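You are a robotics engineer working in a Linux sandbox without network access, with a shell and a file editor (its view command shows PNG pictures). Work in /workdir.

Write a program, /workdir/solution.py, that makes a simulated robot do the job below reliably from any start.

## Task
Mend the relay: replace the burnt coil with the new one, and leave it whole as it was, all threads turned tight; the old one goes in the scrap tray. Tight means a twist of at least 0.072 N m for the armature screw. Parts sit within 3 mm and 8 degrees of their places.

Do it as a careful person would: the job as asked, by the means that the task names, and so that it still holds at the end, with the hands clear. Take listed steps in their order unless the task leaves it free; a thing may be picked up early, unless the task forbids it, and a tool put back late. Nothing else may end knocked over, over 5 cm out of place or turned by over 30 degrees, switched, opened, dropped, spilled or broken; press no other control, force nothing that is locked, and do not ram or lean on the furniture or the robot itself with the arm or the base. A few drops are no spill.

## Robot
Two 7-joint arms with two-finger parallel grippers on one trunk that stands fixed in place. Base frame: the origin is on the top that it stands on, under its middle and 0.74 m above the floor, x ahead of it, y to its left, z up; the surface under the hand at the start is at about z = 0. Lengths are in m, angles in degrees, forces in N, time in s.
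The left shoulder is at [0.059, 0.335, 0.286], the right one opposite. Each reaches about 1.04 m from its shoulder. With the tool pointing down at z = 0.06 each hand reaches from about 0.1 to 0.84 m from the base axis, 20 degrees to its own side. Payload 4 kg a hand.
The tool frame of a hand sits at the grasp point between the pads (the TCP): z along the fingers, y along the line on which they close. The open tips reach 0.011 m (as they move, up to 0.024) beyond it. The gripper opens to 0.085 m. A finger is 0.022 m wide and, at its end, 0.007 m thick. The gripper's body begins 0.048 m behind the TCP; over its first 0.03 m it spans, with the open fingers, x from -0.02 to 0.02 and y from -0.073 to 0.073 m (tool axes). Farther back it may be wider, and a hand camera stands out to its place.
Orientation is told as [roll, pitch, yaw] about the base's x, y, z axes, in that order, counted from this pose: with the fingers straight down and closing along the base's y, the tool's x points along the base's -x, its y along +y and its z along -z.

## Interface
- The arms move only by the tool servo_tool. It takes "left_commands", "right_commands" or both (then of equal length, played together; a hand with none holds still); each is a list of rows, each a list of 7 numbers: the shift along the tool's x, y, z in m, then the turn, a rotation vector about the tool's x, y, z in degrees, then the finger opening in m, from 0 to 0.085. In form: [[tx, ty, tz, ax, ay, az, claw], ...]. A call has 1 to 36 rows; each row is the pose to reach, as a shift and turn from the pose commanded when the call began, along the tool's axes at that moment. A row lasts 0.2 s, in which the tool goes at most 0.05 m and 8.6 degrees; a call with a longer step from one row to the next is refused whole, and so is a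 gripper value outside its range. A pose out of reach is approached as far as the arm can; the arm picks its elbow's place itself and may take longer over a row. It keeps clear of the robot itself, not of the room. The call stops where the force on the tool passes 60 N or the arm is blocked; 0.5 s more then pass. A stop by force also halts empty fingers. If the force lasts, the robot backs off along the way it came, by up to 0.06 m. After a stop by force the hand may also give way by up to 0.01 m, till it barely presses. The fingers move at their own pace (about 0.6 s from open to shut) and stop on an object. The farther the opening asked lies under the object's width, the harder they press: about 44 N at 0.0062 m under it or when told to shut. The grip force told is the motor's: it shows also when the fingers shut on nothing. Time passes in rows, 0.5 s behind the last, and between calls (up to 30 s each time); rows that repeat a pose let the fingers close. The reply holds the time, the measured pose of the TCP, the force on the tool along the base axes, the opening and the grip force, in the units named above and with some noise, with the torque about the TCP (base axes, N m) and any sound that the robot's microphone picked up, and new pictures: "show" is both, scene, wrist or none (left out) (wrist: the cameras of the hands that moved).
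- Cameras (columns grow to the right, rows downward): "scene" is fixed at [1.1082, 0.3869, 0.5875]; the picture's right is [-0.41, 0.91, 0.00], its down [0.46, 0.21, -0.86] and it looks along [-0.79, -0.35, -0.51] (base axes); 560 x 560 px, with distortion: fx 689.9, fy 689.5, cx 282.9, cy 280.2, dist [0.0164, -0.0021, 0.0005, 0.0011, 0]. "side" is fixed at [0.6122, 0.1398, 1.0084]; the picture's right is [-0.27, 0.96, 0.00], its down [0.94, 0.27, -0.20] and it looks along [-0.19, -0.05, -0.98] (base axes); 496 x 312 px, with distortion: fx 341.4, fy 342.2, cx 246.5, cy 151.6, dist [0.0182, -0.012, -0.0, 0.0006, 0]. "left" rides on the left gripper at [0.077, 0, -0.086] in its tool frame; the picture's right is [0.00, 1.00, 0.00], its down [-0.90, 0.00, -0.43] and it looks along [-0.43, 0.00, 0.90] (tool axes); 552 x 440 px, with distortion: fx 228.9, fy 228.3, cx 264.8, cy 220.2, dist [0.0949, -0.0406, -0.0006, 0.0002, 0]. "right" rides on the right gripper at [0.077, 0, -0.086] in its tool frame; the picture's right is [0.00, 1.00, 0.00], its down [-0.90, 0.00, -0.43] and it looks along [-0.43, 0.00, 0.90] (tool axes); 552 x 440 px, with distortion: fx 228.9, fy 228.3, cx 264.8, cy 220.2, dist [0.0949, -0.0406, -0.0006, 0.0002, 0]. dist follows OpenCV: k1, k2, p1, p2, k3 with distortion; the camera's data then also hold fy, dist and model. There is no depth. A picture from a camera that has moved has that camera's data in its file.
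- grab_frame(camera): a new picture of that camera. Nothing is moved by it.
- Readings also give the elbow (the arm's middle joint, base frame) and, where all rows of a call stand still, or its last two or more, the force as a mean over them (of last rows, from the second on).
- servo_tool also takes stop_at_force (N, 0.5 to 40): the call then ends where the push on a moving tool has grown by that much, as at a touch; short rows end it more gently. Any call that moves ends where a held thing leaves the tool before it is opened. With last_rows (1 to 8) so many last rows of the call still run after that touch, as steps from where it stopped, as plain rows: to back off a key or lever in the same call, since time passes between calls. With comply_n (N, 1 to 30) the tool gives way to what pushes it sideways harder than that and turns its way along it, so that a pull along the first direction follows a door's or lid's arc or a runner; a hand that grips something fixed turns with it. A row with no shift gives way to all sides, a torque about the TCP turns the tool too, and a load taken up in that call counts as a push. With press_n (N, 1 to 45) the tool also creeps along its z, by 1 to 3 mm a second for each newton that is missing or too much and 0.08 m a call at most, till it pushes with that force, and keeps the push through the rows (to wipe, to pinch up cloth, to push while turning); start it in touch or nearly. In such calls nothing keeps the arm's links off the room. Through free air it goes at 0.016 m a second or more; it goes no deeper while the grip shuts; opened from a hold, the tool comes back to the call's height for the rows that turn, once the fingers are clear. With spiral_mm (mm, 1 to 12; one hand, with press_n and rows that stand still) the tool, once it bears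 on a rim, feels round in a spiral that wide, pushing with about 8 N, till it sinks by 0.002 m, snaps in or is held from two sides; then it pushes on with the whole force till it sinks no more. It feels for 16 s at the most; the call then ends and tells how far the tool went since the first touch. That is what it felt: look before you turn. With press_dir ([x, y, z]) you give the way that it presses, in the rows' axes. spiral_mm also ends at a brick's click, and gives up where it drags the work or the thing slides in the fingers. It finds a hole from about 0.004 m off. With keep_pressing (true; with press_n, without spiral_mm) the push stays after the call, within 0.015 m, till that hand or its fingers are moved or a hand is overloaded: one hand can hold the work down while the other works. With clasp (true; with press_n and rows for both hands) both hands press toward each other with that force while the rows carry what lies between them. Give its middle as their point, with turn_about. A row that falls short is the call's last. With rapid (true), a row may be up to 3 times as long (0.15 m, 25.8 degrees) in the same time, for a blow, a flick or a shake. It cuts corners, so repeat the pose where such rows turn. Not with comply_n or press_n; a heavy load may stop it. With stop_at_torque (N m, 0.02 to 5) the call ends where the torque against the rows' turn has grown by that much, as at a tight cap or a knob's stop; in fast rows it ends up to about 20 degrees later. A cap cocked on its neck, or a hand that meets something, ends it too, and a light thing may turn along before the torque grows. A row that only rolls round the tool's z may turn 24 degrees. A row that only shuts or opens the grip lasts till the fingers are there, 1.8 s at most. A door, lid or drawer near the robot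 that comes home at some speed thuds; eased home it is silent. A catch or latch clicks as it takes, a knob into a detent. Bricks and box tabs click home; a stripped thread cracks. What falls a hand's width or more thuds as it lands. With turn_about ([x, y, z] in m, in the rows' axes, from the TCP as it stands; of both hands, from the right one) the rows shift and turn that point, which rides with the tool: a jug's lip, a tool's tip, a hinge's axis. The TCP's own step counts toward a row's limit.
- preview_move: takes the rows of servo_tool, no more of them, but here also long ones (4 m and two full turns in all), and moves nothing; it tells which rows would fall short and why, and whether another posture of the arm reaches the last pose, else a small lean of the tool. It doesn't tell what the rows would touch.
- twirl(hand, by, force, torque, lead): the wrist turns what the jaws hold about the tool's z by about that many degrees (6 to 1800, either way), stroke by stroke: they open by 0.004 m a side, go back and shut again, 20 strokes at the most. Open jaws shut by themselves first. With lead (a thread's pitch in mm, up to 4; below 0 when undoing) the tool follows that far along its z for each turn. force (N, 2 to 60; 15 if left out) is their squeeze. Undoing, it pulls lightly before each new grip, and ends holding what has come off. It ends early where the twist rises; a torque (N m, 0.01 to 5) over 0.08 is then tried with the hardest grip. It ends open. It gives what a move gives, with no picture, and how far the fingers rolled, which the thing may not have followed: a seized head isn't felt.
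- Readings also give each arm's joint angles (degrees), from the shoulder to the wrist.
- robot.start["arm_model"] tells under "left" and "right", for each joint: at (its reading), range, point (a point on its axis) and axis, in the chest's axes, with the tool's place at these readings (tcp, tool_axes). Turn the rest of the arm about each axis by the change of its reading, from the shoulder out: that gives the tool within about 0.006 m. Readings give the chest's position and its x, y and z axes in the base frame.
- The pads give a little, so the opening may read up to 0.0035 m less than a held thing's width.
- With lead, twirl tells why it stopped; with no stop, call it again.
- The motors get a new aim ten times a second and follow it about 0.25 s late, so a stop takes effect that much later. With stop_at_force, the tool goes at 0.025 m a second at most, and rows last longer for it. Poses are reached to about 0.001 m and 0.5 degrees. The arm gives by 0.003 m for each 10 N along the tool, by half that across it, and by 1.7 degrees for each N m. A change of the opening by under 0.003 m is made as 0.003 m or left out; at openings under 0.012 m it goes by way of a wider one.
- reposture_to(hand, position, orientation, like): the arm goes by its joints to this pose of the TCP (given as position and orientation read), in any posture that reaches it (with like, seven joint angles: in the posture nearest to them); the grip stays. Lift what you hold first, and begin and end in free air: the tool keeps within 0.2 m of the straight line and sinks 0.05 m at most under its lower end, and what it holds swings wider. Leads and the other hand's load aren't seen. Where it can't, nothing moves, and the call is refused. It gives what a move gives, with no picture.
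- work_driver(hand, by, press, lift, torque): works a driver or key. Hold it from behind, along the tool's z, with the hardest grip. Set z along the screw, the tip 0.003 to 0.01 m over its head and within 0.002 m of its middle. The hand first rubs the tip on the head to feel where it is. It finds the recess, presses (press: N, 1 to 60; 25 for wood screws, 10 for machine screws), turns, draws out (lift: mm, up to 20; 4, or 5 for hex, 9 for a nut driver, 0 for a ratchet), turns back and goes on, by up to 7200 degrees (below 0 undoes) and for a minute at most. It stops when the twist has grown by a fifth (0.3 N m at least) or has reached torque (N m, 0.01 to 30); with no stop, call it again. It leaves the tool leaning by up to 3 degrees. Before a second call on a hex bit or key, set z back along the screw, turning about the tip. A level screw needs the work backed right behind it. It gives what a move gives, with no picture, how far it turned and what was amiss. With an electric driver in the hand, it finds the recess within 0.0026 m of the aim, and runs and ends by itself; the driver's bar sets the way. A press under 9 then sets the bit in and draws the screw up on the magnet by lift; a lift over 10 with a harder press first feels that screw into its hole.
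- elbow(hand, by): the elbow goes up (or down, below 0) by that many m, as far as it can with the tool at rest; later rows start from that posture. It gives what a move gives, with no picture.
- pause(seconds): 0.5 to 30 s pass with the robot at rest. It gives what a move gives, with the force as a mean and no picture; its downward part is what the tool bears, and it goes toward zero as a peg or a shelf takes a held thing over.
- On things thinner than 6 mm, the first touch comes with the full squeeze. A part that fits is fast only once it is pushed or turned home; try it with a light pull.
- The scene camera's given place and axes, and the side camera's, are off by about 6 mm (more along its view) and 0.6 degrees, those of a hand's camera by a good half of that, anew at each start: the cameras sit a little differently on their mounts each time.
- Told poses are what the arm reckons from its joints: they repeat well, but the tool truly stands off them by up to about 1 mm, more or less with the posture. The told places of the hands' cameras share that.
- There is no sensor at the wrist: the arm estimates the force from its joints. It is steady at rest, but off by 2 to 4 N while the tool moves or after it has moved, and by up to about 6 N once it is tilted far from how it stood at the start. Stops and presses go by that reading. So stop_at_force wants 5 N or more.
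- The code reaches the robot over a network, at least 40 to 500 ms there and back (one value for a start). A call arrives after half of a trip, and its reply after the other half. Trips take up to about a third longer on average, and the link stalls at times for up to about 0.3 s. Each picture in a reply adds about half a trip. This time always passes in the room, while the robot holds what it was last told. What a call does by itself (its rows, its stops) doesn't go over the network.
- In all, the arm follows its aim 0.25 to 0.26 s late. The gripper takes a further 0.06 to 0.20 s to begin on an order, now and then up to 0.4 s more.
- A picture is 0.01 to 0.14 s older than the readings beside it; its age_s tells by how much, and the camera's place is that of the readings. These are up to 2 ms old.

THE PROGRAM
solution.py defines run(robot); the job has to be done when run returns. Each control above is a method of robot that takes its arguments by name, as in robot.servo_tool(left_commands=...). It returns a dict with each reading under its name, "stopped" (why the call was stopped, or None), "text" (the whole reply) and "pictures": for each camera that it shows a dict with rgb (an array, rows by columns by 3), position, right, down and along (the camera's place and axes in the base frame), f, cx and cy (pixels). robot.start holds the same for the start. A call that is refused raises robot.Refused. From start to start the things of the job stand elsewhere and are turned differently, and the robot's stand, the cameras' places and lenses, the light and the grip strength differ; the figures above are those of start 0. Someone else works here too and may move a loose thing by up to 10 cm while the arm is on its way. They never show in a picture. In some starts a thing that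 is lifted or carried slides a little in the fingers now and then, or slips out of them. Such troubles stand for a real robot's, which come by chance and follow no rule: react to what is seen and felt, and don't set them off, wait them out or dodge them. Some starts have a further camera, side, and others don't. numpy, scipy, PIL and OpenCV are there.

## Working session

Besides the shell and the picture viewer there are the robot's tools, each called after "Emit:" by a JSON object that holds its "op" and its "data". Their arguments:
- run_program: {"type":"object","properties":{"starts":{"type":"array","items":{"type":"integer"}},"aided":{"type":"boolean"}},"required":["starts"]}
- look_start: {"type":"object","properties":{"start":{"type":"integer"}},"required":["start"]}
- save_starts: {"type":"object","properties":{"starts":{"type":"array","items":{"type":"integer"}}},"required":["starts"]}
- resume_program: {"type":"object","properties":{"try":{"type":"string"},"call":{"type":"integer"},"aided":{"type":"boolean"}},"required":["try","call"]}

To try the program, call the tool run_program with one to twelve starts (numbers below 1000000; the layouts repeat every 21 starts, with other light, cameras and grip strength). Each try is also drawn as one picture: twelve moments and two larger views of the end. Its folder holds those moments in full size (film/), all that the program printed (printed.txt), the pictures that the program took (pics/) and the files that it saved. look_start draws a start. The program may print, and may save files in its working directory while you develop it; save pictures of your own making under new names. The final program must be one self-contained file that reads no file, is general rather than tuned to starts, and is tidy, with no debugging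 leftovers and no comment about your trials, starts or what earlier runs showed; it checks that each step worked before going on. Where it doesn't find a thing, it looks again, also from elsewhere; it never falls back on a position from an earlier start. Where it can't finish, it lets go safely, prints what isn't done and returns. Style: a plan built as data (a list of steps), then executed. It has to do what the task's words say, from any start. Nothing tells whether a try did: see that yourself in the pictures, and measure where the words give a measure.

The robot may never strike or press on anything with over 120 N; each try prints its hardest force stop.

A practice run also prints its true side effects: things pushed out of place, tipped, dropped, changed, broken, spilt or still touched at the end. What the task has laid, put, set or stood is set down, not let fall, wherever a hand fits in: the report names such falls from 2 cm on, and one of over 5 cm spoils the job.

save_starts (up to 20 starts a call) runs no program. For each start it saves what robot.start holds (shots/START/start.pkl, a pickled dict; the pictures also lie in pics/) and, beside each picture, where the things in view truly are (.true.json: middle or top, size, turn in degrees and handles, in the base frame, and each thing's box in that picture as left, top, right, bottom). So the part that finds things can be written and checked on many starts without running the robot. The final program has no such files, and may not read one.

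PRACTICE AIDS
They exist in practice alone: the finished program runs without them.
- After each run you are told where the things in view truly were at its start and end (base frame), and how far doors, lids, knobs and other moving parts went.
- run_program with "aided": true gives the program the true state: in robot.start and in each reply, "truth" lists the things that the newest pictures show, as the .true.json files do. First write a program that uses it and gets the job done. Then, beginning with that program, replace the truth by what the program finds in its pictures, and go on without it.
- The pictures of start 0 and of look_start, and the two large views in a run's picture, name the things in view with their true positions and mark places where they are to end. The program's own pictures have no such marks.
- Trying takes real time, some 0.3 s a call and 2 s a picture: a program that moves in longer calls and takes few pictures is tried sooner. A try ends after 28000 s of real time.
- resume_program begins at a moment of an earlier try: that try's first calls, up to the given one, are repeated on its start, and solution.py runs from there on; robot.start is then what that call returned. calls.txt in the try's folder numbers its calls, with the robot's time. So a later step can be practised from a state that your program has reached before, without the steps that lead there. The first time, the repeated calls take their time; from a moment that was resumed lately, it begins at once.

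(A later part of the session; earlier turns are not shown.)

View /workdir/m.png

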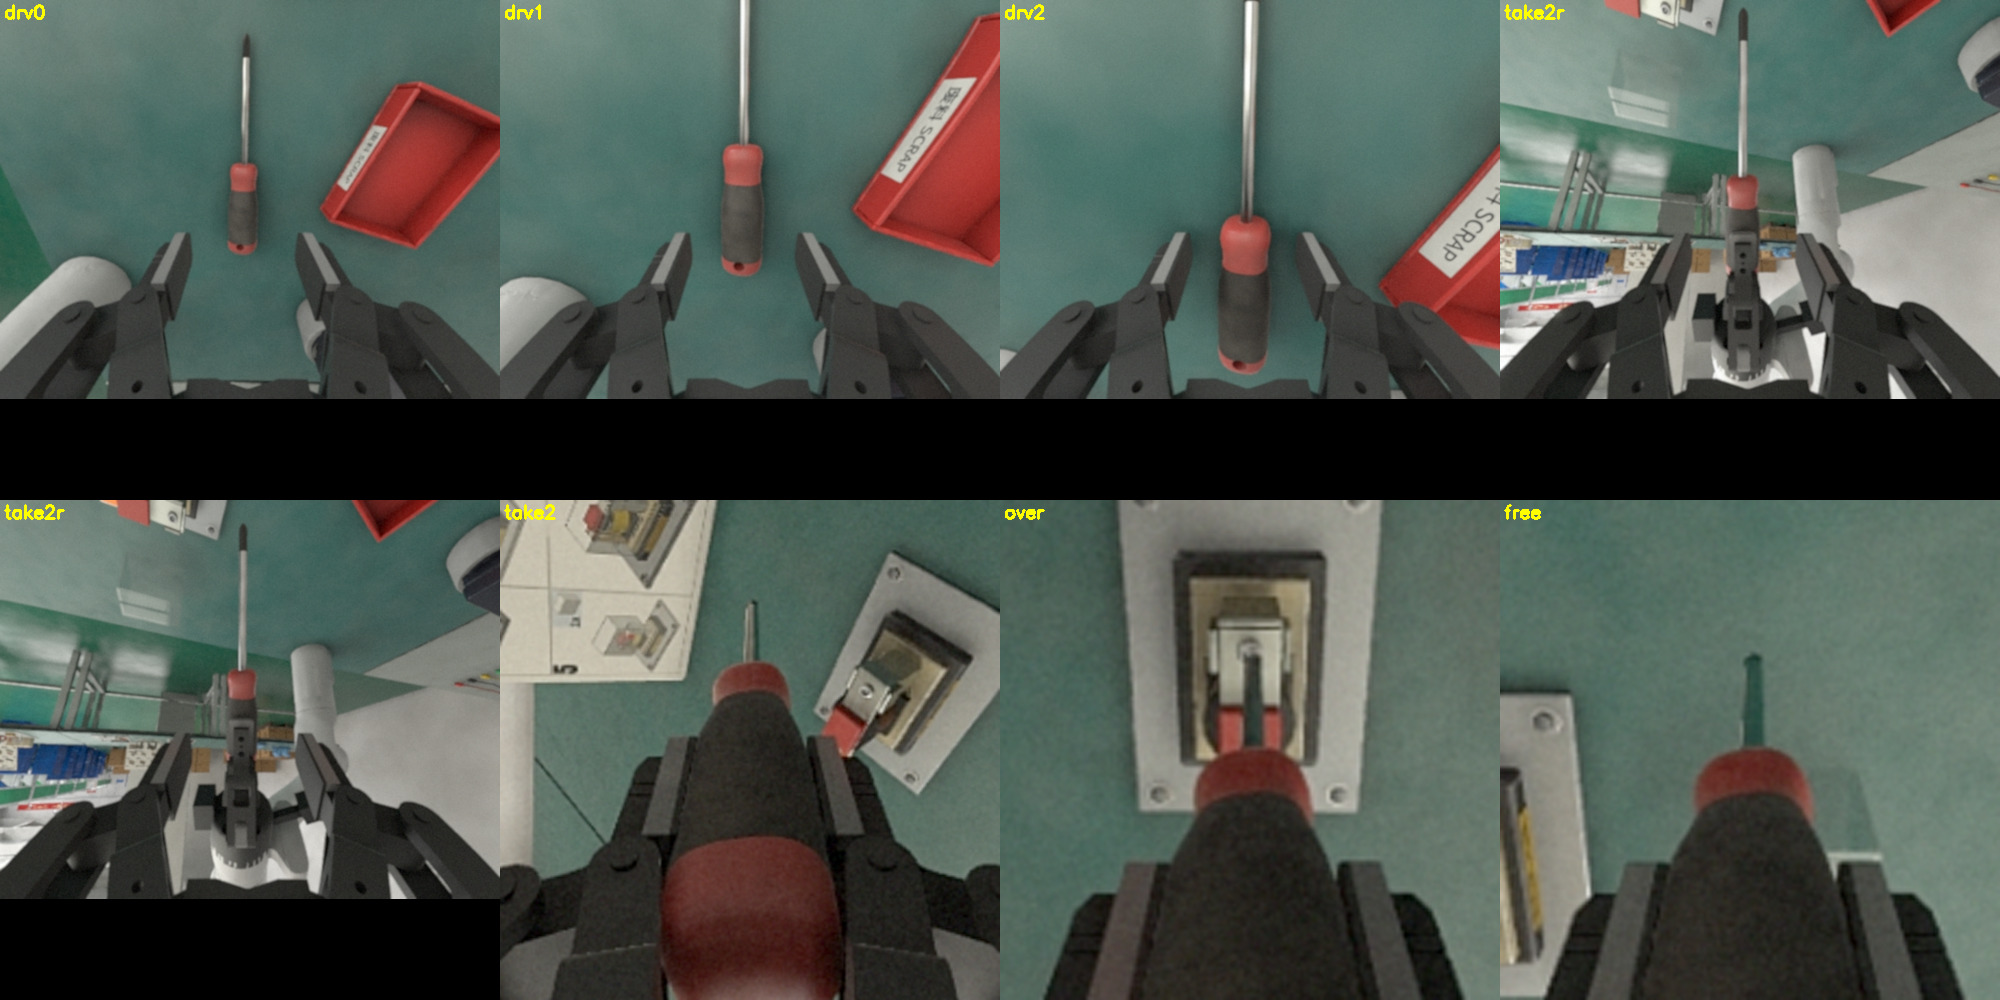

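```bash
cd /workdir; df -h . | tail -1; cat > dev/p1.py <<'E'
import math, pickle, json
import numpy as np, cv2
from scipy.spatial.transform import Rotation
np.set_printoptions(precision=4,suppress=True,linewidth=200)
DOWN=np.diag([-1.,1.,-1.])
def vec(*v): return np.array(v,float)
def rot(*v): return Rotation.from_rotvec(np.radians(v)).as_matrix()
def rotvec(R): return np.degrees(Rotation.from_matrix(R).as_rotvec())
def frame(p=(0,0,0),R=np.eye(3)):
    T=np.eye(4); T[:3,:3]=R; T[:3,3]=p; return T
def shift(x=0,y=0,z=0): return frame((x,y,z))
def turn(x=0,y=0,z=0): return frame(R=rot(x,y,z))
def inv(T): return frame(-T[:3,:3].T@T[:3,3],T[:3,:3].T)
def apply(T,P): return np.asarray(P)@T[:3,:3].T+T[:3,3]
def ori(r=0,p=0,y=0): return Rotation.from_euler('xyz',[r,p,y],degrees=True).as_matrix()@DOWN
def heading(T): return math.degrees(math.atan2(T[1,0],T[0,0]))
def wrap(a,period=360): return (a+period/2)%period-period/2
class Lost(Exception): pass
class Stuck(Exception): pass
class Link:
    def __init__(s,robot): s.robot=robot; s.readings=robot.start; s.truth={}; s.n=0; s.calls=0; s.rest={}; s.held={}; s.tag=''; s.note(robot.start); s.elb=0
    def call(s,name,**k):
        rep=getattr(s.robot,name)(**k); s.calls+=1
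        if 'left_position' in rep: s.readings=rep
        s.note(rep)
        if 'left_position' in rep:
            s.elb=min(s.elb,rep['right_elbow'][1])
            odd=[l for l in rep['text'].split('\n') if not l.startswith(('left_','right_','chest','time_s','stopped in','picture','truth')) and 'joints allow' not in l and l.strip()]
            if odd and not 'stop_at_force' in k or any('heard' in l for l in odd): s.log('TEXT',[l[:140] for l in odd])
        return rep
    def log(s,*a): print(f"[{s.calls} t{s.readings['time_s']} {s.tag}]",*a)
    def note(s,rep):
        t=rep.get('truth') or []
        if isinstance(t,dict): t=t['things']
        for x in t:
            if 'centre' not in x: continue
            n=x['name']; s.truth[n]=x; c=vec(*x['centre'])
            if n in s.held:
                h=s.held[n]; R=s.readings; o=apply(inv(frame(R[h+'_position'],ori(*R[h+'_orientation']))),c)
                old=s.rest.get((n,h))
                if old is None or np.abs(o-old).max()>.002:
                    s.log('INHAND' if old is None else 'SLIDE',n,h,(o*1e3).round(1),'' if old is None else ((o-old)*1e3).round(1),'yaw',x['yaw'],'tilt',x['tilt']); s.rest[n,h]=o
                s.rest.pop(n,None)
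            else:
                s.rest.pop((n,'left'),None); s.rest.pop((n,'right'),None); old=s.rest.get(n)
                if old is None or np.abs(c-old).max()>.004:
                    if old is not None and n!='armature screw': s.log('MOVED',n,old,'->',c,'yaw',x['yaw'],'tilt',x['tilt'])
                    s.rest[n]=c
class Hand:
    def __init__(s,link,side): s.link=link; s.side=side; s.claw=.085; s.held=0
    def read(s,k): return s.link.readings[f'{s.side}_{k}']
    @property
    def pose(s): return frame(s.read('position'),ori(*s.read('orientation')))
    @property
    def width(s): return s.read('gripper_width')
    def send(s,steps,**k):
        rows=[[float(v) for v in (*D[:3,3],*rotvec(D[:3,:3]),s.claw)] for D in steps]
        rep=s.link.call('servo_tool',**{s.side+'_commands':rows},**k)
        if s.held and s.width<s.held-.005:
            s.link.log('LOST',s.side,s.width,rep['stopped']); s.held=0; raise Lost()
        return rep
    def path(s,goals,step,deg):
        at=s.pose; wrist=s.read('joint angles')[6]; sense=1 if s.side=='left' else -1; out=[]
        for goal in goals:
            R=at[:3,:3].T@goal[:3,:3]
            roll=math.degrees(math.atan2(R[1,0]-R[0,1],R[0,0]+R[1,1]))
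            swing=rotvec(R@rot(0,0,-roll))
            if abs(wrist+sense*roll)>215: roll-=math.copysign(360,roll)
            wrist+=sense*roll; d=goal[:3,3]-at[:3,3]
            n=math.ceil(1.3*max(np.linalg.norm(d)/step,math.hypot(np.linalg.norm(swing),roll)/deg,.5))
            for i in range(1,n+1):
                u=i/n; u-=.3*math.sin(2*math.pi*u)/(2*math.pi)
                out.append(frame(at[:3,3]+u*d,at[:3,:3]@rot(*(u*swing))@rot(0,0,u*roll)))
            at=goal
        return out
    def move(s,*goals,step=None,deg=8,still=0,**k):
        step=step or (.025 if s.held else .045)
        path=s.path(goals,step,deg)+[goals[-1]]*still; base=s.pose; show=k.pop('show',None)
        while path:
            n=1
            while n<min(36,len(path)) and np.linalg.norm(rotvec(base[:3,:3].T@path[n][:3,:3]))<170: n+=1
            part,path=path[:n],path[n:]
            rep=s.send([inv(base)@T for T in part],**k,**({'show':show} if show and not path else {})); base=part[-1]
            if rep['stopped']: break
        if not k:
            E=inv(goals[-1])@s.pose
            if np.linalg.norm(E[:3,3])>.004 or np.linalg.norm(rotvec(E[:3,:3]))>2: s.link.log('SHORT',s.side,E[:3,3],rotvec(E[:3,:3]),s.read('joint angles'),rep['stopped'])
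        return rep
    def settle(s,goal,point=(0,0,0),tol=.0003):
        for i in range(4):
            e=apply(goal,point)-apply(s.pose,point)
            if np.linalg.norm(e)<tol: break
            s.send([frame(s.pose[:3,:3].T@e)]*3)
        return i,np.linalg.norm(e)
    def slide(s,d,step=.01,**k):
        d=s.pose[:3,:3].T@vec(*d); n=min(36,max(1,math.ceil(np.linalg.norm(d)/step)))
        return s.send([frame(d*i/n) for i in range(1,n+1)],**k)
    def grip(s,w):
        s.claw=w; s.held=0; s.send([np.eye(4)]*2)
    def look(s,name,*goals):
        rep=s.move(*goals,still=2,show='wrist') if goals else s.send([np.eye(4)],show='wrist')
        pic=dict(rep['pictures'][s.side]); L=s.link; L.n+=1
        pic['rgb']=cv2.imencode('.png',pic['rgb'])[1]
        pickle.dump(dict(pic=pic,side=s.side,last={k:v for k,v in L.readings.items() if k not in('pictures','text','truth')},truth=dict(L.truth)),open(f'S_{L.n:03d}_{name}.pkl','wb'))
    def say(s,*a): s.link.log(*a,s.side,s.read('position'),s.read('orientation'),'F',s.read('wrist_force'),'Tz',s.read('wrist_torque')[2],'w',s.width,'q',s.read('joint angles'),'el',s.read('elbow'))
def aimed(target,dist,R):
    return frame(vec(*target)-dist*(R@vec(-.43,0,.903))-R@vec(.077,0,-.086),R)
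def down(p,yaw=0,pitch=0): return frame(p,ori(0,pitch,yaw))
UP=lambda h: shift(z=h)
DRV='cross screwdriver'
class Job:
    def __init__(s,robot):
        s.k=Link(robot); s.L=Hand(s.k,'left'); s.R=Hand(s.k,'right'); s.T=s.k.truth
    def tc(s,n): return vec(*s.T[n]['centre'])
    def tt(s,*ns):
        for n in ns: t=s.T[n]; s.k.log('TRUE',n,t['centre'],t['yaw'],t['tilt'],t['foot_top_z'])
    def rel(s,x,y,z): return s.c+vec(x,y,z)
    def survey(s):
        L,R=s.L,s.R
        s.c=s.tc('relay cover')*[1,1,0]
        s.park=frame((.27,-.3,.42),ori(0,0,-90))
        R.move(UP(.42-R.pose[2,3])@R.pose,s.park); R.say('park')
        L.look('survey_near',down((.3,s.c[1]+.06,.33)))
        L.look('survey_far',down((s.c[0]+.15,s.c[1]+.08,.28)))
        for i,(y,p,d) in enumerate([(0,10,.25),(90,10,.19),(180,10,.19),(180,10,.3),(90,10,.3),(0,10,.19)]):
            L.look(f'cal{i}',aimed(s.rel(0,0,.04),d,ori(0,p,y)))
        s.spots={'relay cover':s.rel(.07,.2,0),'relay armature':s.rel(.0,.09,0),'coil':s.rel(-.07,.17,0)}
    def take(s,name,G,opening,width,lift,h=None,above=.05):
        h=h or s.L; h.claw=opening
        pre=G@shift(z=-above)
        h.look('pre_'+name,pre)
        if np.linalg.norm(s.tc(name)-s.seen)>.004: s.k.log('RELOOK',name); raise Lost()
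        h.move(G@shift(z=-.012),step=.02); h.move(G,step=.006,still=1); h.settle(G,tol=.0005)
        h.grip(0); h.say('grip '+name)
        if abs(h.width-width)>.004: h.grip(opening); h.slide((0,0,.06),.02); raise Lost()
        h.held=h.width; s.k.held[name]=h.side
        if name in('relay cover','relay armature'): h.look('grip_'+name)
        rep=h.slide((0,0,.01),.002); h.say('lifted')
        h.look('held_'+name,UP(lift)@G)
    def put(s,name,G,opening,h=None,over=.012,back=.06):
        h=h or s.L
        h.move(UP(over)@G,still=1); rep=h.slide((0,0,-over-.012),.001,stop_at_force=5); h.say('down',(h.pose[2,3]-G[2,3]).round(4),bool(rep['stopped']))
        s.k.held.pop(name,None); h.grip(opening); h.move(h.pose@shift(z=-back),step=.02); s.tt(name)
    def retry(s,f,name):
        for i in range(3):
            try: return f()
            except Lost:
                s.k.held.clear()
                for h in(s.L,s.R): h.held=0; h.claw=.085; h.move(UP(max(0,.25-h.pose[2,3]))@h.pose)
                s.R.move(UP(.42-s.R.pose[2,3])@s.R.pose,s.park)
                s.k.note(s.k.robot.grab_frame(camera='scene'))
                s.L.look('lost',down(s.rel(-.05,.08,.3)))
                s.tt(name,'armature screw')
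                p=s.tc(name)
                if p[2]<-.01: raise Stuck('fell off')
                for j,y in enumerate((0,90)): s.L.look(f'lost{j}',aimed(p,.24,ori(0,0,y)))
                s.L.move(down(s.rel(0,.08,.25)))
                if name!=DRV and s.T[name]['tilt']>20: raise Stuck('tipped '+name)
        raise Stuck(name)
    def cover_off(s):
        n='relay cover'; L=s.L; s.seen=s.tc(n)
        G=down(s.seen+[0,0,.015],wrap(s.T[n]['yaw'],180))
        s.take(n,G,.085,.055,.08 if s.seen[2]>.05 else .03)
        P=down(s.spots[n]+[0,0,.051]); L.move(down((*P[:2,3],L.pose[2,3]))); s.put(n,P,.085)
        L.look('parked_cover')
    def handover_poses(s):
        H=vec(np.clip(s.c[0]-.17,.29,.37),s.c[1]+.04,.19)
        give=frame(H,rot(0,0,20)@rot(45,0,0)@ori(0,0,90))
        R2=give[:3,:3]@rot(0,-3.3,0); d=R2[:,0]
        take=frame(H+.0125*give[:3,2]-.047*d,np.array([np.cross(R2[:,2],d),R2[:,2],d]).T)
        return give,take
    def fetch(s):
        L,R=s.L,s.R; t=s.T[DRV]; s.seen=s.tc(DRV); yaw=t['yaw']
        standby=down(s.rel(.02,.17,.28))
        L.claw=.05; L.move(UP(max(0,.2-L.pose[2,3]))@L.pose,standby)
        G=down(s.seen*[1,1,0]+rot(0,0,yaw)@vec(-.019,0,.026),yaw+180)
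        if not hasattr(s,'home'): s.home=G
        R.claw=.085; R.look('drv_far',down((.27,-.05,.36),yaw+180),UP(.14)@G); R.say('over driver')
        s.take(DRV,G,.06,.028,.05,R)
        give,take=s.handover_poses()
        R.move(UP(.19-R.pose[2,3])@R.pose,give,still=1); R.settle(give); R.say('give')
        L.look('pre_take',take@shift(z=-.1)); L.say('pre take')
        L.move(take@shift(z=-.01),step=.02); L.move(take,step=.005,still=1); L.settle(take); L.grip(0); L.say('taken'); L.held=L.width
        s.k.held[DRV]='left'; R.grip(.06)
        R.claw=.06; R.look('tip0',give@shift(z=-.07),give@shift(.06,0,-.07))
        for a in(90,180):
            L.move(take@turn(z=-a),still=2); R.look(f'tip{a}')
        R.move(give@shift(0,0,-.12),down((.3,-.12,.4),150),s.park); R.say('park')
        s.tip=vec(0,0,.168)
    def give_back(s):
        L,R=s.L,s.R; give,take=s.handover_poses()
        L.slide((0,0,.03),.01)
        t2=take@shift(z=.168-s.tip[2])
        L.move(frame(t2[:3,3]+[0,0,.08],L.pose[:3,:3]),t2,still=1); L.settle(t2); L.say('offer')
        R.claw=.06; R.look('pre_back',down((.3,-.12,.4),150),give@shift(z=-.09))
        R.move(give@shift(z=-.01),step=.02); R.move(give,step=.005,still=1); R.settle(give); R.grip(0); R.held=R.width; R.say('back')
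        s.k.held[DRV]='right'; L.grip(.05); L.move(t2@shift(z=-.1),step=.03); L.move(down(s.rel(.02,.17,.28)))
        R.move(frame(s.home[:3,3]+[0,0,.14],s.home[:3,:3])); s.put(DRV,s.home,.06,R)
        R.look('laid',UP(.14)@s.home); R.move(down((.27,-.05,.36),heading(s.home)+180),s.park)
    def strokes(s,sign,count):
        L=s.L; sc=s.T['armature screw']; xy=s.rel(-.025,0,0); y0=20 if sign<0 else 200
        top=sc['foot_top_z'][1]; good=0; tries=[(0,0),(1,0),(-1,0),(0,1),(0,-1),(2,0),(-2,0),(0,2),(0,-2)]; k=0
        def at(z,yaw): return down(xy+[0,0,z],yaw)@frame(-s.tip)
        L.move(frame(L.pose[:3,3]+[0,0,.08],L.pose[:3,:3]),at(.125,110),at(.125,y0)); L.look('over',at(.1,y0))
        for i in range(count+10):
            top=s.T['armature screw']['foot_top_z'][1]
            o=apply(inv(L.pose),s.tc(DRV)); s.tip=vec(tries[k][0]*1e-3,tries[k][1]*1e-3,o[2]+.1023)
            G=at(top+.003,y0); L.move(G,step=.01,still=1); st=L.settle(G,s.tip)
            if i in(0,1,7): L.look(f'hover{i}')
            rep=L.slide((0,0,-.008),.0007,stop_at_force=5); zt=apply(L.pose,s.tip); a0=s.T['armature screw']['yaw']
            if not rep['stopped']: s.k.log('no touch',zt); k=(k+1)%9; continue
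            kw=dict(stop_at_torque=.3) if sign>0 else {}
            y1=heading(L.pose)
            rep=L.send([np.eye(4)]*2+[turn(z=sign*179.9*j/22) for j in range(1,23)],press_n=6,turn_about=[float(v) for v in s.tip],**kw)
            ze=apply(L.pose,s.tip); d=(-sign*(s.T['armature screw']['yaw']-a0))%360; ty=L.read('wrist_torque')[2]
            s.k.log(f'stroke {i} k{k} settle {st[0]} {st[1]*1e3:.1f} L{s.tip[2]:.4f} touch',((zt-xy)*1e3).round(1),'end',((ze-xy)*1e3).round(1),'d',d,'top',s.T['armature screw']['foot_top_z'][1],'F',L.read('wrist_force'),'Tz',ty,'q',L.read('joint angles')[2::4],(rep['stopped'] or '')[:60])
            if rep['stopped']:
                s.k.call('pause',seconds=.6); L.say('tight'); s.tt('armature screw'); L.slide((0,0,.012),.003); return
            if i==0: L.look('seated')
            if 60<d<300: good+=1
            else: k=(k+1)%9
            L.slide((0,0,.007),.003)
            if good>=count: return
            L.move(at(top+.004,110),at(top+.004,y0),deg=8.5)
        raise Stuck('strokes')
    def undo(s):
        s.fetch(); s.strokes(-1,15); s.give_back()
    def tighten(s):
        s.fetch(); s.strokes(1,20); s.give_back()
    def armature_off(s):
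        n='relay armature'; L=s.L; s.seen=s.tc(n); yaw=wrap(s.T[n]['yaw']-180)
        G=down(s.seen*[1,1,0]+rot(0,0,yaw)@vec(.006,0,s.T[n]['foot_top_z'][0]+.0255),yaw)
        L.look('loose',down(s.rel(0,0,.17)))
        s.take(n,G,.045,.022,.022)
        P=down(s.spots[n]+[0,0,.0255]); L.move(down((*P[:2,3],L.pose[2,3]))); s.put(n,P,.045); s.tt('armature screw')
        L.look('parked_arm')
    def burnt_out(s):
        n='burnt coil'; L=s.L; s.seen=s.tc(n)
        L.move(down((*L.pose[:2,3],.15)))
        G=down(s.seen+[0,0,.019]); s.take(n,G,.055,.034,.062 if s.seen[2]>.045 else .1)
        t=s.tc('scrap tray'); yaw=wrap(s.T['scrap tray']['yaw'],180); p=t+rot(0,0,yaw)@vec(.02,0,0)
        hy=yaw if t[0]>.2 else yaw+180
        L.move(down(s.rel(-.09,0,.14)),down((max(p[0],.28),p[1],.14),hy)); L.look('over_tray',down((p[0],p[1],.14),hy)); L.say('tray')
        s.put(n,down((p[0],p[1],.044),hy),.05,back=.1); L.look('in_tray')
        L.move(down((max(p[0],.3),p[1]+.03,.2),hy),down(s.rel(0,.05,.22)))
    def stage(s):
        n='coil'; L=s.L; s.seen=k=s.tc(n)
        r=k[:2]-[.059,.335]; far=np.linalg.norm(r); pitch=-float(np.clip((far-.66)*190,0,45)); yaw=math.degrees(math.atan2(r[1],r[0]))*min(1,-pitch/15)
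        R=ori(0,pitch,yaw); L.claw=.085
        L.look('coil_far',aimed(k,.27,ori(0,min(pitch,-5),yaw))); s.tt(n); s.k.log('pitch',pitch,yaw)
        G=frame(k+[0,0,.012],R)@shift(z=-.006)
        s.take(n,G,.06,.034,.05)
        H=inv(frame(s.tc(n)-[0,0,.021],rot(0,0,wrap(s.T[n]['yaw'],90))))@L.pose
        P=frame(s.spots[n])@H
        L.move(UP(.15-L.pose[2,3])@L.pose,UP(.15-P[2,3])@P); L.say('stage'); s.put(n,P,.06)
    def coil_in(s):
        n='coil'; L=s.L; s.seen=k=s.tc(n); y=wrap(s.T[n]['yaw'],90); L.claw=.085
        L.move(UP(.16-L.pose[2,3])@L.pose)
        for i,(a,p,d) in enumerate([(0,-33,.17),(45,-33,.17),(90,-33,.19)]): L.look(f'tabs{i}',aimed(k,d,ori(0,p,y+a)))
        y=wrap(s.T[n]['yaw']-45,180)+45
        L.move(down(k+[0,0,.12],y))
        G=down(k+[0,0,.005],y); s.take(n,G,.06,.036,.03)
        P=down(s.rel(.006,0,.058))
        L.move(down((*L.pose[:2,3],.12)),UP(.062)@P); L.look('coil_over'); s.tt(n)
        G=UP(.048)@P; L.move(G,step=.01,still=1); L.settle(G,(0,0,.026))
        for i in range(2):
            rep=L.slide((0,0,-.028),.001,stop_at_force=6); L.say('insert',bool(rep['stopped'])); s.tt(n)
            if rep['stopped']: break
        if L.pose[2,3]>P[2,3]+.003:
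            rep=L.send([np.eye(4)]*3,press_n=8,spiral_mm=4); L.say('spiral',rep['stopped']); s.tt(n)
        s.k.held.pop(n); L.grip(.055); L.slide((0,0,.08),.02); s.tt(n); L.claw=.085
        L.look('coil_seated'); L.look('coil_side',frame(s.rel(.01,.1,.12),rot(-35,0,0)@ori()))
        L.move(down(s.rel(0,.09,.15)))
    def armature_on(s):
        n='relay armature'; L=s.L; s.seen=s.tc(n); yaw=wrap(s.T[n]['yaw']-180)
        G=down(s.seen*[1,1,0]+rot(0,0,yaw)@vec(.006,0,.0255),yaw)
        L.look('arm_far',UP(.11)@G)
        s.take(n,G,.045,.022,.1)
        o=apply(inv(L.pose),s.tc(n)); P=down(s.rel(.008,0,.1025))
        if abs(o[0]-.006)>.0015: P=P@shift(.006-o[0])
        L.look('arm_over',UP(.022)@P); G=UP(.012)@P; L.move(G,step=.005,still=1); L.settle(G,(.033,0,.03))
        s.put(n,P,.045); s.tt('armature screw'); L.look('arm_seated')
    def cover_on(s):
        n='relay cover'; L=s.L; s.seen=s.tc(n); L.claw=.085
        G=down(s.seen+[0,0,.015],wrap(s.T[n]['yaw'],180))
        L.look('cover_far',UP(.14)@G)
        s.take(n,G,.085,.055,.104)
        o=apply(inv(L.pose),s.tc(n)); P=down(s.rel(0,0,.075))
        if abs(o[0])>.0015: P=P@shift(-o[0])
        L.look('cover_over',UP(.08)@P); G=UP(.014)@P; L.move(G,step=.008,still=1); L.settle(G,(0,0,.05)); L.look('cover_low')
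        rep=L.slide((0,0,-.02),.001,stop_at_force=6); L.say('cover touch',bool(rep['stopped'])); s.tt(n)
        for f in(15,30,45):
            rep=L.send([np.eye(4)]*5,press_n=f); L.say('press',f); s.tt(n)
        s.k.held.pop(n); L.grip(.085); L.slide((0,0,.1),.02); L.look('done'); s.tt(n,'coil','relay armature','armature screw','burnt coil',DRV)
PLAN=[('survey',None),('cover_off','relay cover'),('undo',DRV),('armature_off','relay armature'),('burnt_out','burnt coil'),('stage','coil'),('coil_in','coil'),('armature_on','relay armature'),('tighten',DRV),('cover_on','relay cover')]
def run(robot):
    j=Job(robot)
    try:
        for step,name in PLAN:
            j.k.tag=step; j.retry(getattr(j,step),name)
    except Stuck as e: print('STUCK',e)
    print('END',j.k.calls,j.k.readings['time_s'],'elbow',j.k.elb)
E
cp dev/p1.py solution.py; python3 -m py_compile solution.py
```

```text
/dev/vda        252G  1.7G   80G   2% /
```

Emit:
{"op": "run_program", "data": {"starts": [0,16], "aided": true}}

```text
start 0: the program crashed; ended at 789 s after 302 calls; force stops 0; side effects: relay driver is still touched; picture: runs/020_start0/film.png
truly, at the start (base frame, m): coil middle [0.709, 0.01, 0.029], turned -149.0 degrees; relay armature middle [0.452, 0.07, 0.084], turned -180.0 degrees; armature screw middle [0.425, 0.07, 0.077], turned -180.0 degrees; relay cover middle [0.45, 0.07, 0.06], turned -180.0 degrees; burnt coil middle [0.456, 0.07, 0.053], turned -180.0 degrees; scrap tray top [0.221, -0.025, 0.004], turned 161.0 degrees; leaflet middle [0.414, -0.254, 0.133], turned -177.0 degrees; cross screwdriver middle [0.232, 0.132, 0.015], turned 0.0 degrees; scrap tray middle [0.221, -0.025, 0.015], turned 161.0 degrees
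truly, at the end (base frame, m): coil middle [0.709, 0.01, 0.029], turned -149.0 degrees; relay armature middle [0.452, 0.071, 0.084], turned -177.0 degrees; armature screw middle [0.425, 0.07, 0.082], turned -164.0 degrees; relay cover middle [0.52, 0.269, 0.036], turned 180.0 degrees; burnt coil middle [0.456, 0.07, 0.053], turned -180.0 degrees; scrap tray top [0.221, -0.025, 0.004], turned 161.0 degrees; cross screwdriver middle [0.301, 0.08, 0.195], turned -70.0 degrees; scrap tray middle [0.221, -0.025, 0.015], turned 161.0 degrees; leaflet middle [0.413, -0.25, 0.133], turned -176.0 degrees
2.1, 0.1, 1.1] Tz -0.03 w 0.05 q [-171.0, -6.6, -174.4, 105.0, -10.8, 64.8, 175.5] el [0.105, 0.3041, 0.7038]
[297 t784.1 undo] TEXT ['left hand out of reach, approached as far as the arm can: row 2 (row 2: joint 3, 7 at its end (1 is at the shoulder); short by 0.009 m and 2', 'hardest press of base, trunk or arm so far: 62 N', 'stops so far: 3']
[297 t784.1 undo] SHORT left [-0.1474 -0.0213 -0.056 ] [-30.2084   3.4441  13.5331] [-170.2, -5.1, -173.9, 107.8, -12.2, 62.9, 175.3] None
[298 t786.8 undo] TEXT ['left hand out of reach, approached as far as the arm can: row 9 (row 9: joint 3, 7 at its end (1 is at the shoulder); short by 0.003 m and 2', 'hardest press of base, trunk or arm so far: 62 N', 'stops so far: 3']
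[299 t788.6 undo] TEXT ['left hand out of reach, approached as far as the arm can: row 4 (row 4: joint 3, 7 at its end (1 is at the shoulder); short by 0.003 m and 1', 'hardest press of base, trunk or arm so far: 62 N', 'stops so far: 3']
[299 t788.6 undo] SHORT left [-0.1155 -0.018  -0.0537] [-25.5423   1.7046  10.2179] [-168.8, -1.0, -172.1, 115.7, -17.5, 57.5, 175.5] None
Traceback (most recent call last):
  File "solution.py", line 300, in run
    j.k.tag=step; j.retry(getattr(j,step),name)
                  ~~~~~~~^^^^^^^^^^^^^^^^^^^^^^
  File "solution.py", line 146, in retry
    try: return f()
                ~^^
  File "solution.py", line 227, in undo
    s.fetch(); s.strokes(-1,15); s.give_back()
    ~~~~~~~^^
  File "solution.py", line 183, in fetch
    L.move(take@shift(z=-.01),step=.02); L.move(take,step=.005,still=1); L.settle(take); L.grip(0); L.say('taken'); L.held=L.width
                                                                         ~~~~~~~~^^^^^^
  File "solution.py", line 93, in settle
    s.send([frame(s.pose[:3,:3].T@e)]*3)
    ~~~~~~^^^^^^^^^^^^^^^^^^^^^^^^^^^^^^
  File "solution.py", line 58, in send
    rep=s.link.call('servo_tool',**{s.side+'_commands':rows},**k)
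  File "solution.py", line 23, in call
    rep=getattr(s.robot,name)(**k); s.calls+=1
Refused: row 1 steps farther than a row can; nothing moved

start 16: the program crashed; ended at 532 s after 256 calls; force stops 0; side effects: none; picture: runs/020_start16/film.png
truly, at the start (base frame, m): coil middle [0.926, 0.057, 0.021], turned -133.0 degrees; relay armature middle [0.502, 0.07, 0.084], turned 180.0 degrees; armature screw middle [0.475, 0.07, 0.077], turned 180.0 degrees; relay cover middle [0.5, 0.07, 0.06], turned 180.0 degrees; burnt coil middle [0.506, 0.07, 0.053], turned 180.0 degrees; scrap tray top [0.256, -0.057, 0.004], turned 175.0 degrees; leaflet middle [0.538, -0.247, 0.133], turned 176.0 degrees; scrap tray middle [0.256, -0.057, 0.015], turned 175.0 degrees; cross screwdriver middle [0.167, 0.162, 0.015], turned -10.0 degrees
truly, at the end (base frame, m): coil middle [0.926, 0.057, 0.021], turned -133.0 degrees; relay armature middle [0.502, 0.07, 0.084], turned 180.0 degrees; armature screw middle [0.475, 0.07, 0.082], turned 165.0 degrees; relay cover middle [0.57, 0.269, 0.036], turned 180.0 degrees; burnt coil middle [0.506, 0.07, 0.053], turned 180.0 degrees; scrap tray top [0.256, -0.057, 0.004], turned 175.0 degrees; cross screwdriver middle [0.402, 0.14, 0.015], turned -107.0 degrees; scrap tray middle [0.256, -0.057, 0.015], turned 175.0 degrees; kitting board middle [0.78, 0.03, 0.008], turned 180.0 degrees; leaflet middle [0.538, -0.247, 0.133], turned 176.0 degrees
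t hand out of reach, approached as far as the arm can: row 1 (row 1: the arm would meet the other arm; short by 0.029 m and 1.0 degrees)', 'hardest press of base, trunk or arm so far: 45 N', 'stops so far: 1']
[253 t530.1 armature_off] SHORT left [ 0.0059  0.0131 -0.025 ] [-0.199  -0.4005  0.2993] [-120.1, -45.5, -118.5, 84.5, -40.5, 73.8, -174.4] None
[254 t530.9 armature_off] TEXT ['left hand out of reach, approached as far as the arm can: row 1 (row 1: the arm would meet the other arm; short by 0.01 m and 0.0 degrees)', 'hardest press of base, trunk or arm so far: 45 N', 'stops so far: 1']
[254 t530.9 armature_off] SHORT left [ 0.0059  0.0131 -0.063 ] [-0.199  -0.4005  0.2993] [-120.1, -45.5, -118.5, 84.5, -40.5, 73.8, -174.4] None
[255 t532.3 armature_off] TEXT ['left hand out of reach, approached as far as the arm can: row 4 (row 4: the arm would meet the other arm; short by 0.006 m and 0.0 degrees)', 'hardest press of base, trunk or arm so far: 45 N', 'stops so far: 1']
[255 t532.3 armature_off] SHORT left [ 0.0051  0.0123 -0.068 ] [-0.199  -0.4005  0.2993] [-120.8, -45.4, -120.5, 84.8, -39.8, 72.3, -175.0] None
Traceback (most recent call last):
  File "solution.py", line 300, in run
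    j.k.tag=step; j.retry(getattr(j,step),name)
                  ~~~~~~~^^^^^^^^^^^^^^^^^^^^^^
  File "solution.py", line 146, in retry
    try: return f()
                ~^^
  File "solution.py", line 234, in armature_off
    s.take(n,G,.045,.022,.022)
    ~~~~~~^^^^^^^^^^^^^^^^^^^^
  File "solution.py", line 133, in take
    h.move(G@shift(z=-.012),step=.02); h.move(G,step=.006,still=1); h.settle(G,tol=.0005)
                                                                    ~~~~~~~~^^^^^^^^^^^^^
  File "solution.py", line 93, in settle
    s.send([frame(s.pose[:3,:3].T@e)]*3)
    ~~~~~~^^^^^^^^^^^^^^^^^^^^^^^^^^^^^^
  File "solution.py", line 58, in send
    rep=s.link.call('servo_tool',**{s.side+'_commands':rows},**k)
  File "solution.py", line 23, in call
    rep=getattr(s.robot,name)(**k); s.calls+=1
Refused: row 1 steps farther than a row can; nothing moved
```

```bash
cd /workdir; cut -c1-290 runs/020_start0/printed.txt | grep -v "^$" | head -90
```

```text
[1 t4.2 survey] park right [0.2697, -0.2996, 0.4196] [-0.2, 0.1, -90.1] F [0.1, -0.8, -0.4] Tz -0.05 w 0.0851 q [-9.7, -13.8, -11.8, 97.0, -2.9, 96.7, 87.8] el [-0.0409, -0.3179, 0.6942]
[13 t40.7 cover_off] grip relay cover left [0.4501, 0.0704, 0.0757] [0.2, 0.0, 0.3] F [2.2, 0.1, 1.4] Tz -0.18 w 0.0551 q [22.6, 39.3, -16.9, 99.5, 15.7, 43.6, 132.4] el [0.3072, 0.233, 0.6119]
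[14 t41.9 cover_off] INHAND relay cover left [ 0.1 -0.4 15.7]  yaw -180.0 tilt 0
[15 t44.1 cover_off] TEXT ['heard: pop']
[15 t44.1 cover_off] lifted left [0.4504, 0.0699, 0.0859] [0.2, 0.0, 0.3] F [2.0, 0.5, 1.7] Tz -0.05 w 0.0551 q [22.3, 38.4, -17.4, 98.9, 15.4, 45.1, 132.7] el [0.3031, 0.237, 0.617]
[19 t55.6 cover_off] down 0.0008 True left [0.5195, 0.269, 0.0518] [-0.1, 0.0, 0.1] F [1.7, -0.6, 2.2] Tz -0.01 w 0.0551 q [-3.0, 41.3, -15.8, 101.6, 16.3, 39.4, 158.2] el [0.3359, 0.3498, 0.6029]
[21 t59.1 cover_off] TRUE relay cover [0.52, 0.269, 0.036] 180.0 0 [0.0, 0.072]
[24 t68.9 undo] over driver right [0.2133, 0.1319, 0.1661] [0.2, 0.2, 180.0] F [0.7, -3.3, 0.1] Tz 0.08 w 0.0851 q [44.8, 39.9, -45.3, 89.4, 30.7, 63.9, -97.4] el [0.254, -0.1482, 0.6122]
[32 t82.6 undo] grip cross screwdriver right [0.2135, 0.1325, 0.026] [-0.1, -0.1, 180.0] F [-0.1, -3.4, 1.8] Tz -0.1 w 0.0278 q [49.5, 51.2, -36.2, 96.9, 40.0, 45.5, -104.5] el [0.277, -0.0872, 0.5519]
[33 t84.6 undo] INHAND cross screwdriver right [18.5 -0.7 10.2]  yaw 0.0 tilt 0
[33 t84.6 undo] lifted right [0.2135, 0.1323, 0.0362] [-0.1, -0.1, -180.0] F [0.3, -1.8, -2.2] Tz -0.1 w 0.0278 q [48.7, 50.5, -37.6, 96.6, 39.8, 47.0, -104.4] el [0.278, -0.093, 0.557]
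[36 t93.4 undo] give right [0.29, 0.1101, 0.1898] [0.1, -45.1, 109.9] F [0.0, -2.0, -1.0] Tz -0.24 w 0.0278 q [-3.0, 45.0, -62.7, 113.9, -5.1, 20.2, -108.8] el [0.3528, -0.3541, 0.587]
[37 t98.2 undo] pre take left [0.2532, 0.2109, 0.291] [-41.8, 0.1, 19.9] F [0.8, -0.5, 2.8] Tz -0.04 w 0.0503 q [-103.0, 49.5, -131.7, 137.9, 12.8, 44.8, 124.1] el [-0.027, 0.6348, 0.562]
[38 t100.4 undo] TEXT ['left hand out of reach, approached as far as the arm can: row 5 (row 5: joint 4 at its end (1 is at the shoulder); short by 0.013 m and 0.0 ']
[38 t100.4 undo] SHORT left [-0.0008 -0.0001 -0.0247] [-0.0002  0.2077  0.0828] [-92.6, 38.6, -117.9, 145.0, 8.8, 24.6, 131.3] None
[39 t102.0 undo] TEXT ['left hand out of reach, approached as far as the arm can: row 3 (row 3: joint 4 at its end (1 is at the shoulder); short by 0.005 m and 0.0 ']
[39 t102.0 undo] SHORT left [-0.0022 -0.0012 -0.0298] [-0.5005  0.3485  0.0925] [-91.7, 36.8, -116.4, 144.8, 6.3, 23.6, 133.9] None
[40 t103.1 undo] TEXT ['left hand out of reach, approached as far as the arm can: row 1 (row 1: joint 4 at its end (1 is at the shoulder); short by 0.027 m and 0.0 ']
[41 t104.2 undo] TEXT ['left hand out of reach, approached as far as the arm can: row 1 (row 1: joint 4 at its end (1 is at the shoulder); short by 0.023 m and 0.0 ']
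[42 t105.4 undo] TEXT ['left hand out of reach, approached as far as the arm can: row 1 (row 1: joint 4 at its end (1 is at the shoulder); short by 0.019 m and 0.0 ']
[43 t106.5 undo] TEXT ['left hand out of reach, approached as far as the arm can: row 1 (row 1: joint 4 at its end (1 is at the shoulder); short by 0.017 m and 0.0 ']
[44 t108.2 undo] taken left [0.2757, 0.1583, 0.229] [-40.3, 0.6, 19.4] F [-0.7, 3.1, 3.2] Tz 0.23 w 0.0296 q [-86.3, 34.8, -111.9, 145.1, 6.3, 20.6, 133.8] el [0.061, 0.5651, 0.635]
[45 t109.7 undo] INHAND cross screwdriver left [ 2.4 -5.1 82.9]  yaw -70.0 tilt 45
[46 t112.0 undo] TEXT ['the right upper arm leant on something, up to 16 N']
[47 t114.2 undo] TEXT ['left hand out of reach, approached as far as the arm can: row 5 (row 5: joint 4 at its end (1 is at the shoulder); short by 0.003 m and 3.0 ', 'the right upper arm leant on something, up to 9 N']
[47 t114.2 undo] SHORT left [ 0.0039 -0.0043 -0.0129] [-1.6251  0.0783 67.1126] [-84.4, 34.9, -110.1, 144.9, 5.7, 19.7, 111.6] None
[48 t115.3 undo] TEXT ['the right upper arm leant on something, up to 6 N']
[49 t118.1 undo] TEXT ['left hand out of reach, approached as far as the arm can: row 8 (row 8: joint 4 at its end (1 is at the shoulder); short by 0.003 m and 3.0 ', 'the right upper arm leant on something, up to 7 N']
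[49 t118.1 undo] SHORT left [ 0.0045  0.0036 -0.0108] [ -0.5378  -1.7369 119.145 ] [-83.2, 35.1, -109.9, 145.1, 8.6, 19.1, 70.2] None
[51 t124.4 undo] TEXT ['the right upper arm leant on something, up to 60 N', 'hardest press of base, trunk or arm so far: 55 N', 'stops so far: 1']
[51 t124.4 undo] SHORT right [0.1385 0.0231 0.0149] [-0.4737  0.1533 91.0002] [-43.6, 21.9, -108.6, 90.7, 21.3, 96.2, -65.1] stopped in row 20 (right hand): the arm was blocked (upper arm on something outside); the commanded pose is now the measured one
[51 t124.4 undo] park right [0.2931, -0.1615, 0.4051] [0.2, 0.4, 179.0] F [1.8, -2.8, -1.7] Tz 0.02 w 0.0603 q [-43.6, 21.9, -108.6, 90.7, 21.3, 96.2, -65.1] el [0.16, -0.444, 0.6781]
[52 t131.4 undo] TEXT ['the right upper arm leant on something, up to 14 N', 'hardest press of base, trunk or arm so far: 55 N', 'stops so far: 1']
[53 t133.1 undo] TEXT ['hardest press of base, trunk or arm so far: 55 N', 'stops so far: 1']
[54 t134.7 undo] TEXT ['hardest press of base, trunk or arm so far: 55 N', 'stops so far: 1']
[55 t136.3 undo] TEXT ['hardest press of base, trunk or arm so far: 55 N', 'stops so far: 1']
[56 t137.9 undo] TEXT ['hardest press of base, trunk or arm so far: 55 N', 'stops so far: 1']
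[57 t139.5 undo] TEXT ['hardest press of base, trunk or arm so far: 55 N', 'stops so far: 1']
[58 t141.0 undo] TEXT ['hardest press of base, trunk or arm so far: 55 N', 'stops so far: 1']
[59 t142.2 undo] TEXT ['hardest press of base, trunk or arm so far: 55 N', 'stops so far: 1']
[61 t151.2 undo] SLIDE cross screwdriver left [ 3.  -2.8 82.5] [ 0.5  2.3 -0.4] yaw 116.0 tilt 87
[61 t151.2 undo] TEXT ['hardest press of base, trunk or arm so far: 55 N', 'stops so far: 1']
[61 t151.2 undo] stroke 0 k0 settle 3 0.7 L0.1850 touch [ 0.4 -0.5 83.5] end [ 3.4 -2.4 79.5] d 0.0 top 0.084 F [3.5, -1.4, 4.3] Tz -0.05 q [-85.0, -7.0] 
[62 t152.3 undo] TEXT ['hardest press of base, trunk or arm so far: 55 N', 'stops so far: 1']
[63 t154.1 undo] TEXT ['hardest press of base, trunk or arm so far: 55 N', 'stops so far: 1']
[64 t160.1 undo] SLIDE cross screwdriver left [ 3.3 -5.4 82.3] [ 0.3 -2.6 -0.2] yaw -46.0 tilt 86
[64 t160.1 undo] TEXT ['hardest press of base, trunk or arm so far: 55 N', 'stops so far: 1']
[65 t161.6 undo] TEXT ['hardest press of base, trunk or arm so far: 55 N', 'stops so far: 1']
[66 t163.0 undo] TEXT ['hardest press of base, trunk or arm so far: 55 N', 'stops so far: 1']
[67 t164.6 undo] TEXT ['hardest press of base, trunk or arm so far: 55 N', 'stops so far: 1']
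[68 t166.1 undo] TEXT ['hardest press of base, trunk or arm so far: 55 N', 'stops so far: 1']
[69 t167.6 undo] TEXT ['hardest press of base, trunk or arm so far: 55 N', 'stops so far: 1']
[70 t168.8 undo] TEXT ['hardest press of base, trunk or arm so far: 55 N', 'stops so far: 1']
[72 t177.5 undo] SLIDE cross screwdriver left [ 3.  -3.2 82.6] [-0.2  2.2  0.3] yaw 129.0 tilt 86
[72 t177.5 undo] TEXT ['hardest press of base, trunk or arm so far: 55 N', 'stops so far: 1']
[72 t177.5 undo] stroke 1 k1 settle 3 0.2 L0.1841 touch [-0.4 -0.  84.5] end [-1.5  0.  81.5] d 26.0 top 0.084 F [-0.9, 0.8, 4.4] Tz 0.14 q [-84.2, -6.9] 
[73 t179.0 undo] TEXT ['hardest press of base, trunk or arm so far: 55 N', 'stops so far: 1']
[74 t185.1 undo] SLIDE cross screwdriver left [ 3.1 -5.7 82.1] [ 0.  -2.4 -0.5] yaw -41.0 tilt 86
[74 t185.1 undo] TEXT ['hardest press of base, trunk or arm so far: 55 N', 'stops so far: 1']
[75 t186.7 undo] TEXT ['hardest press of base, trunk or arm so far: 55 N', 'stops so far: 1']
[76 t188.1 undo] TEXT ['hardest press of base, trunk or arm so far: 55 N', 'stops so far: 1']
[77 t189.7 undo] TEXT ['hardest press of base, trunk or arm so far: 55 N', 'stops so far: 1']
[78 t191.2 undo] TEXT ['hardest press of base, trunk or arm so far: 55 N', 'stops so far: 1']
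[79 t192.8 undo] TEXT ['hardest press of base, trunk or arm so far: 55 N', 'stops so far: 1']
[80 t194.3 undo] TEXT ['hardest press of base, trunk or arm so far: 55 N', 'stops so far: 1']
[82 t202.8 undo] SLIDE cross screwdriver left [ 2.8 -2.6 82.4] [-0.3  3.1  0.4] yaw 141.0 tilt 88
[82 t202.8 undo] TEXT ['hardest press of base, trunk or arm so far: 55 N', 'stops so far: 1']
[82 t202.8 undo] stroke 2 k2 settle 3 0.3 L0.1843 touch [-0.3  0.1 84.3] end [ 1.5 -5.3 80.3] d 11.0 top 0.084 F [1.8, -3.1, 4.1] Tz 0.0 q [-83.3, -5.3] 
[83 t204.3 undo] TEXT ['hardest press of base, trunk or arm so far: 55 N', 'stops so far: 1']
[84 t210.3 undo] TEXT ['hardest press of base, trunk or arm so far: 55 N', 'stops so far: 1']
[85 t211.9 undo] SLIDE cross screwdriver left [ 3.2 -5.6 82.4] [ 0.4 -3.  -0. ] yaw -57.0 tilt 86
[85 t211.9 undo] TEXT ['hardest press of base, trunk or arm so far: 55 N', 'stops so far: 1']
[86 t213.2 undo] TEXT ['hardest press of base, trunk or arm so far: 55 N', 'stops so far: 1']
[87 t214.7 undo] TEXT ['hardest press of base, trunk or arm so far: 55 N', 'stops so far: 1']
[88 t216.5 undo] TEXT ['hardest press of base, trunk or arm so far: 55 N', 'stops so far: 1']
[90 t225.1 undo] SLIDE cross screwdriver left [ 3.2 -2.8 82.3] [ 0.   2.8 -0.1] yaw 128.0 tilt 87
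[90 t225.1 undo] TEXT ['hardest press of base, trunk or arm so far: 55 N', 'stops so far: 1']
[90 t225.1 undo] stroke 3 k3 settle 2 0.3 L0.1847 touch [ 0.2  0.2 83.8] end [ 0.2 -2.5 83.6] d 14.0 top 0.084 F [0.4, -1.2, 4.7] Tz -0.11 q [-82.2, -5.5] 
[91 t226.8 undo] TEXT ['hardest press of base, trunk or arm so far: 55 N', 'stops so far: 1']
[92 t232.7 undo] SLIDE cross screwdriver left [ 3.2 -5.1 82.7] [-0.  -2.3  0.4] yaw -41.0 tilt 86
[92 t232.7 undo] TEXT ['hardest press of base, trunk or arm so far: 55 N', 'stops so far: 1']
[93 t234.2 undo] SLIDE cross screwdriver left [ 3.4 -5.1 86.9] [ 0.2 -0.1  4.2] yaw -56.0 tilt 86
[93 t234.2 undo] TEXT ['hardest press of base, trunk or arm so far: 55 N', 'stops so far: 1']
[94 t235.6 undo] TEXT ['hardest press of base, trunk or arm so far: 55 N', 'stops so far: 1']
[95 t237.2 undo] TEXT ['hardest press of base, trunk or arm so far: 55 N', 'stops so far: 1']
[96 t238.7 undo] TEXT ['hardest press of base, trunk or arm so far: 55 N', 'stops so far: 1']
[97 t240.2 undo] TEXT ['hardest press of base, trunk or arm so far: 55 N', 'stops so far: 1']
[99 t249.4 undo] SLIDE cross screwdriver left [ 3.  -2.3 86. ] [-0.4  2.9 -0.9] yaw 140.0 tilt 88
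[99 t249.4 undo] TEXT ['hardest press of base, trunk or arm so far: 55 N', 'stops so far: 1']
[99 t249.4 undo] stroke 4 k4 settle 3 0.1 L0.1892 touch [-0.3  0.4 84. ] end [-0.3 -2.8 80.8] d 56.0 top 0.084 F [0.6, -1.0, 5.9] Tz -0.13 q [-81.2, -5.5] 
```

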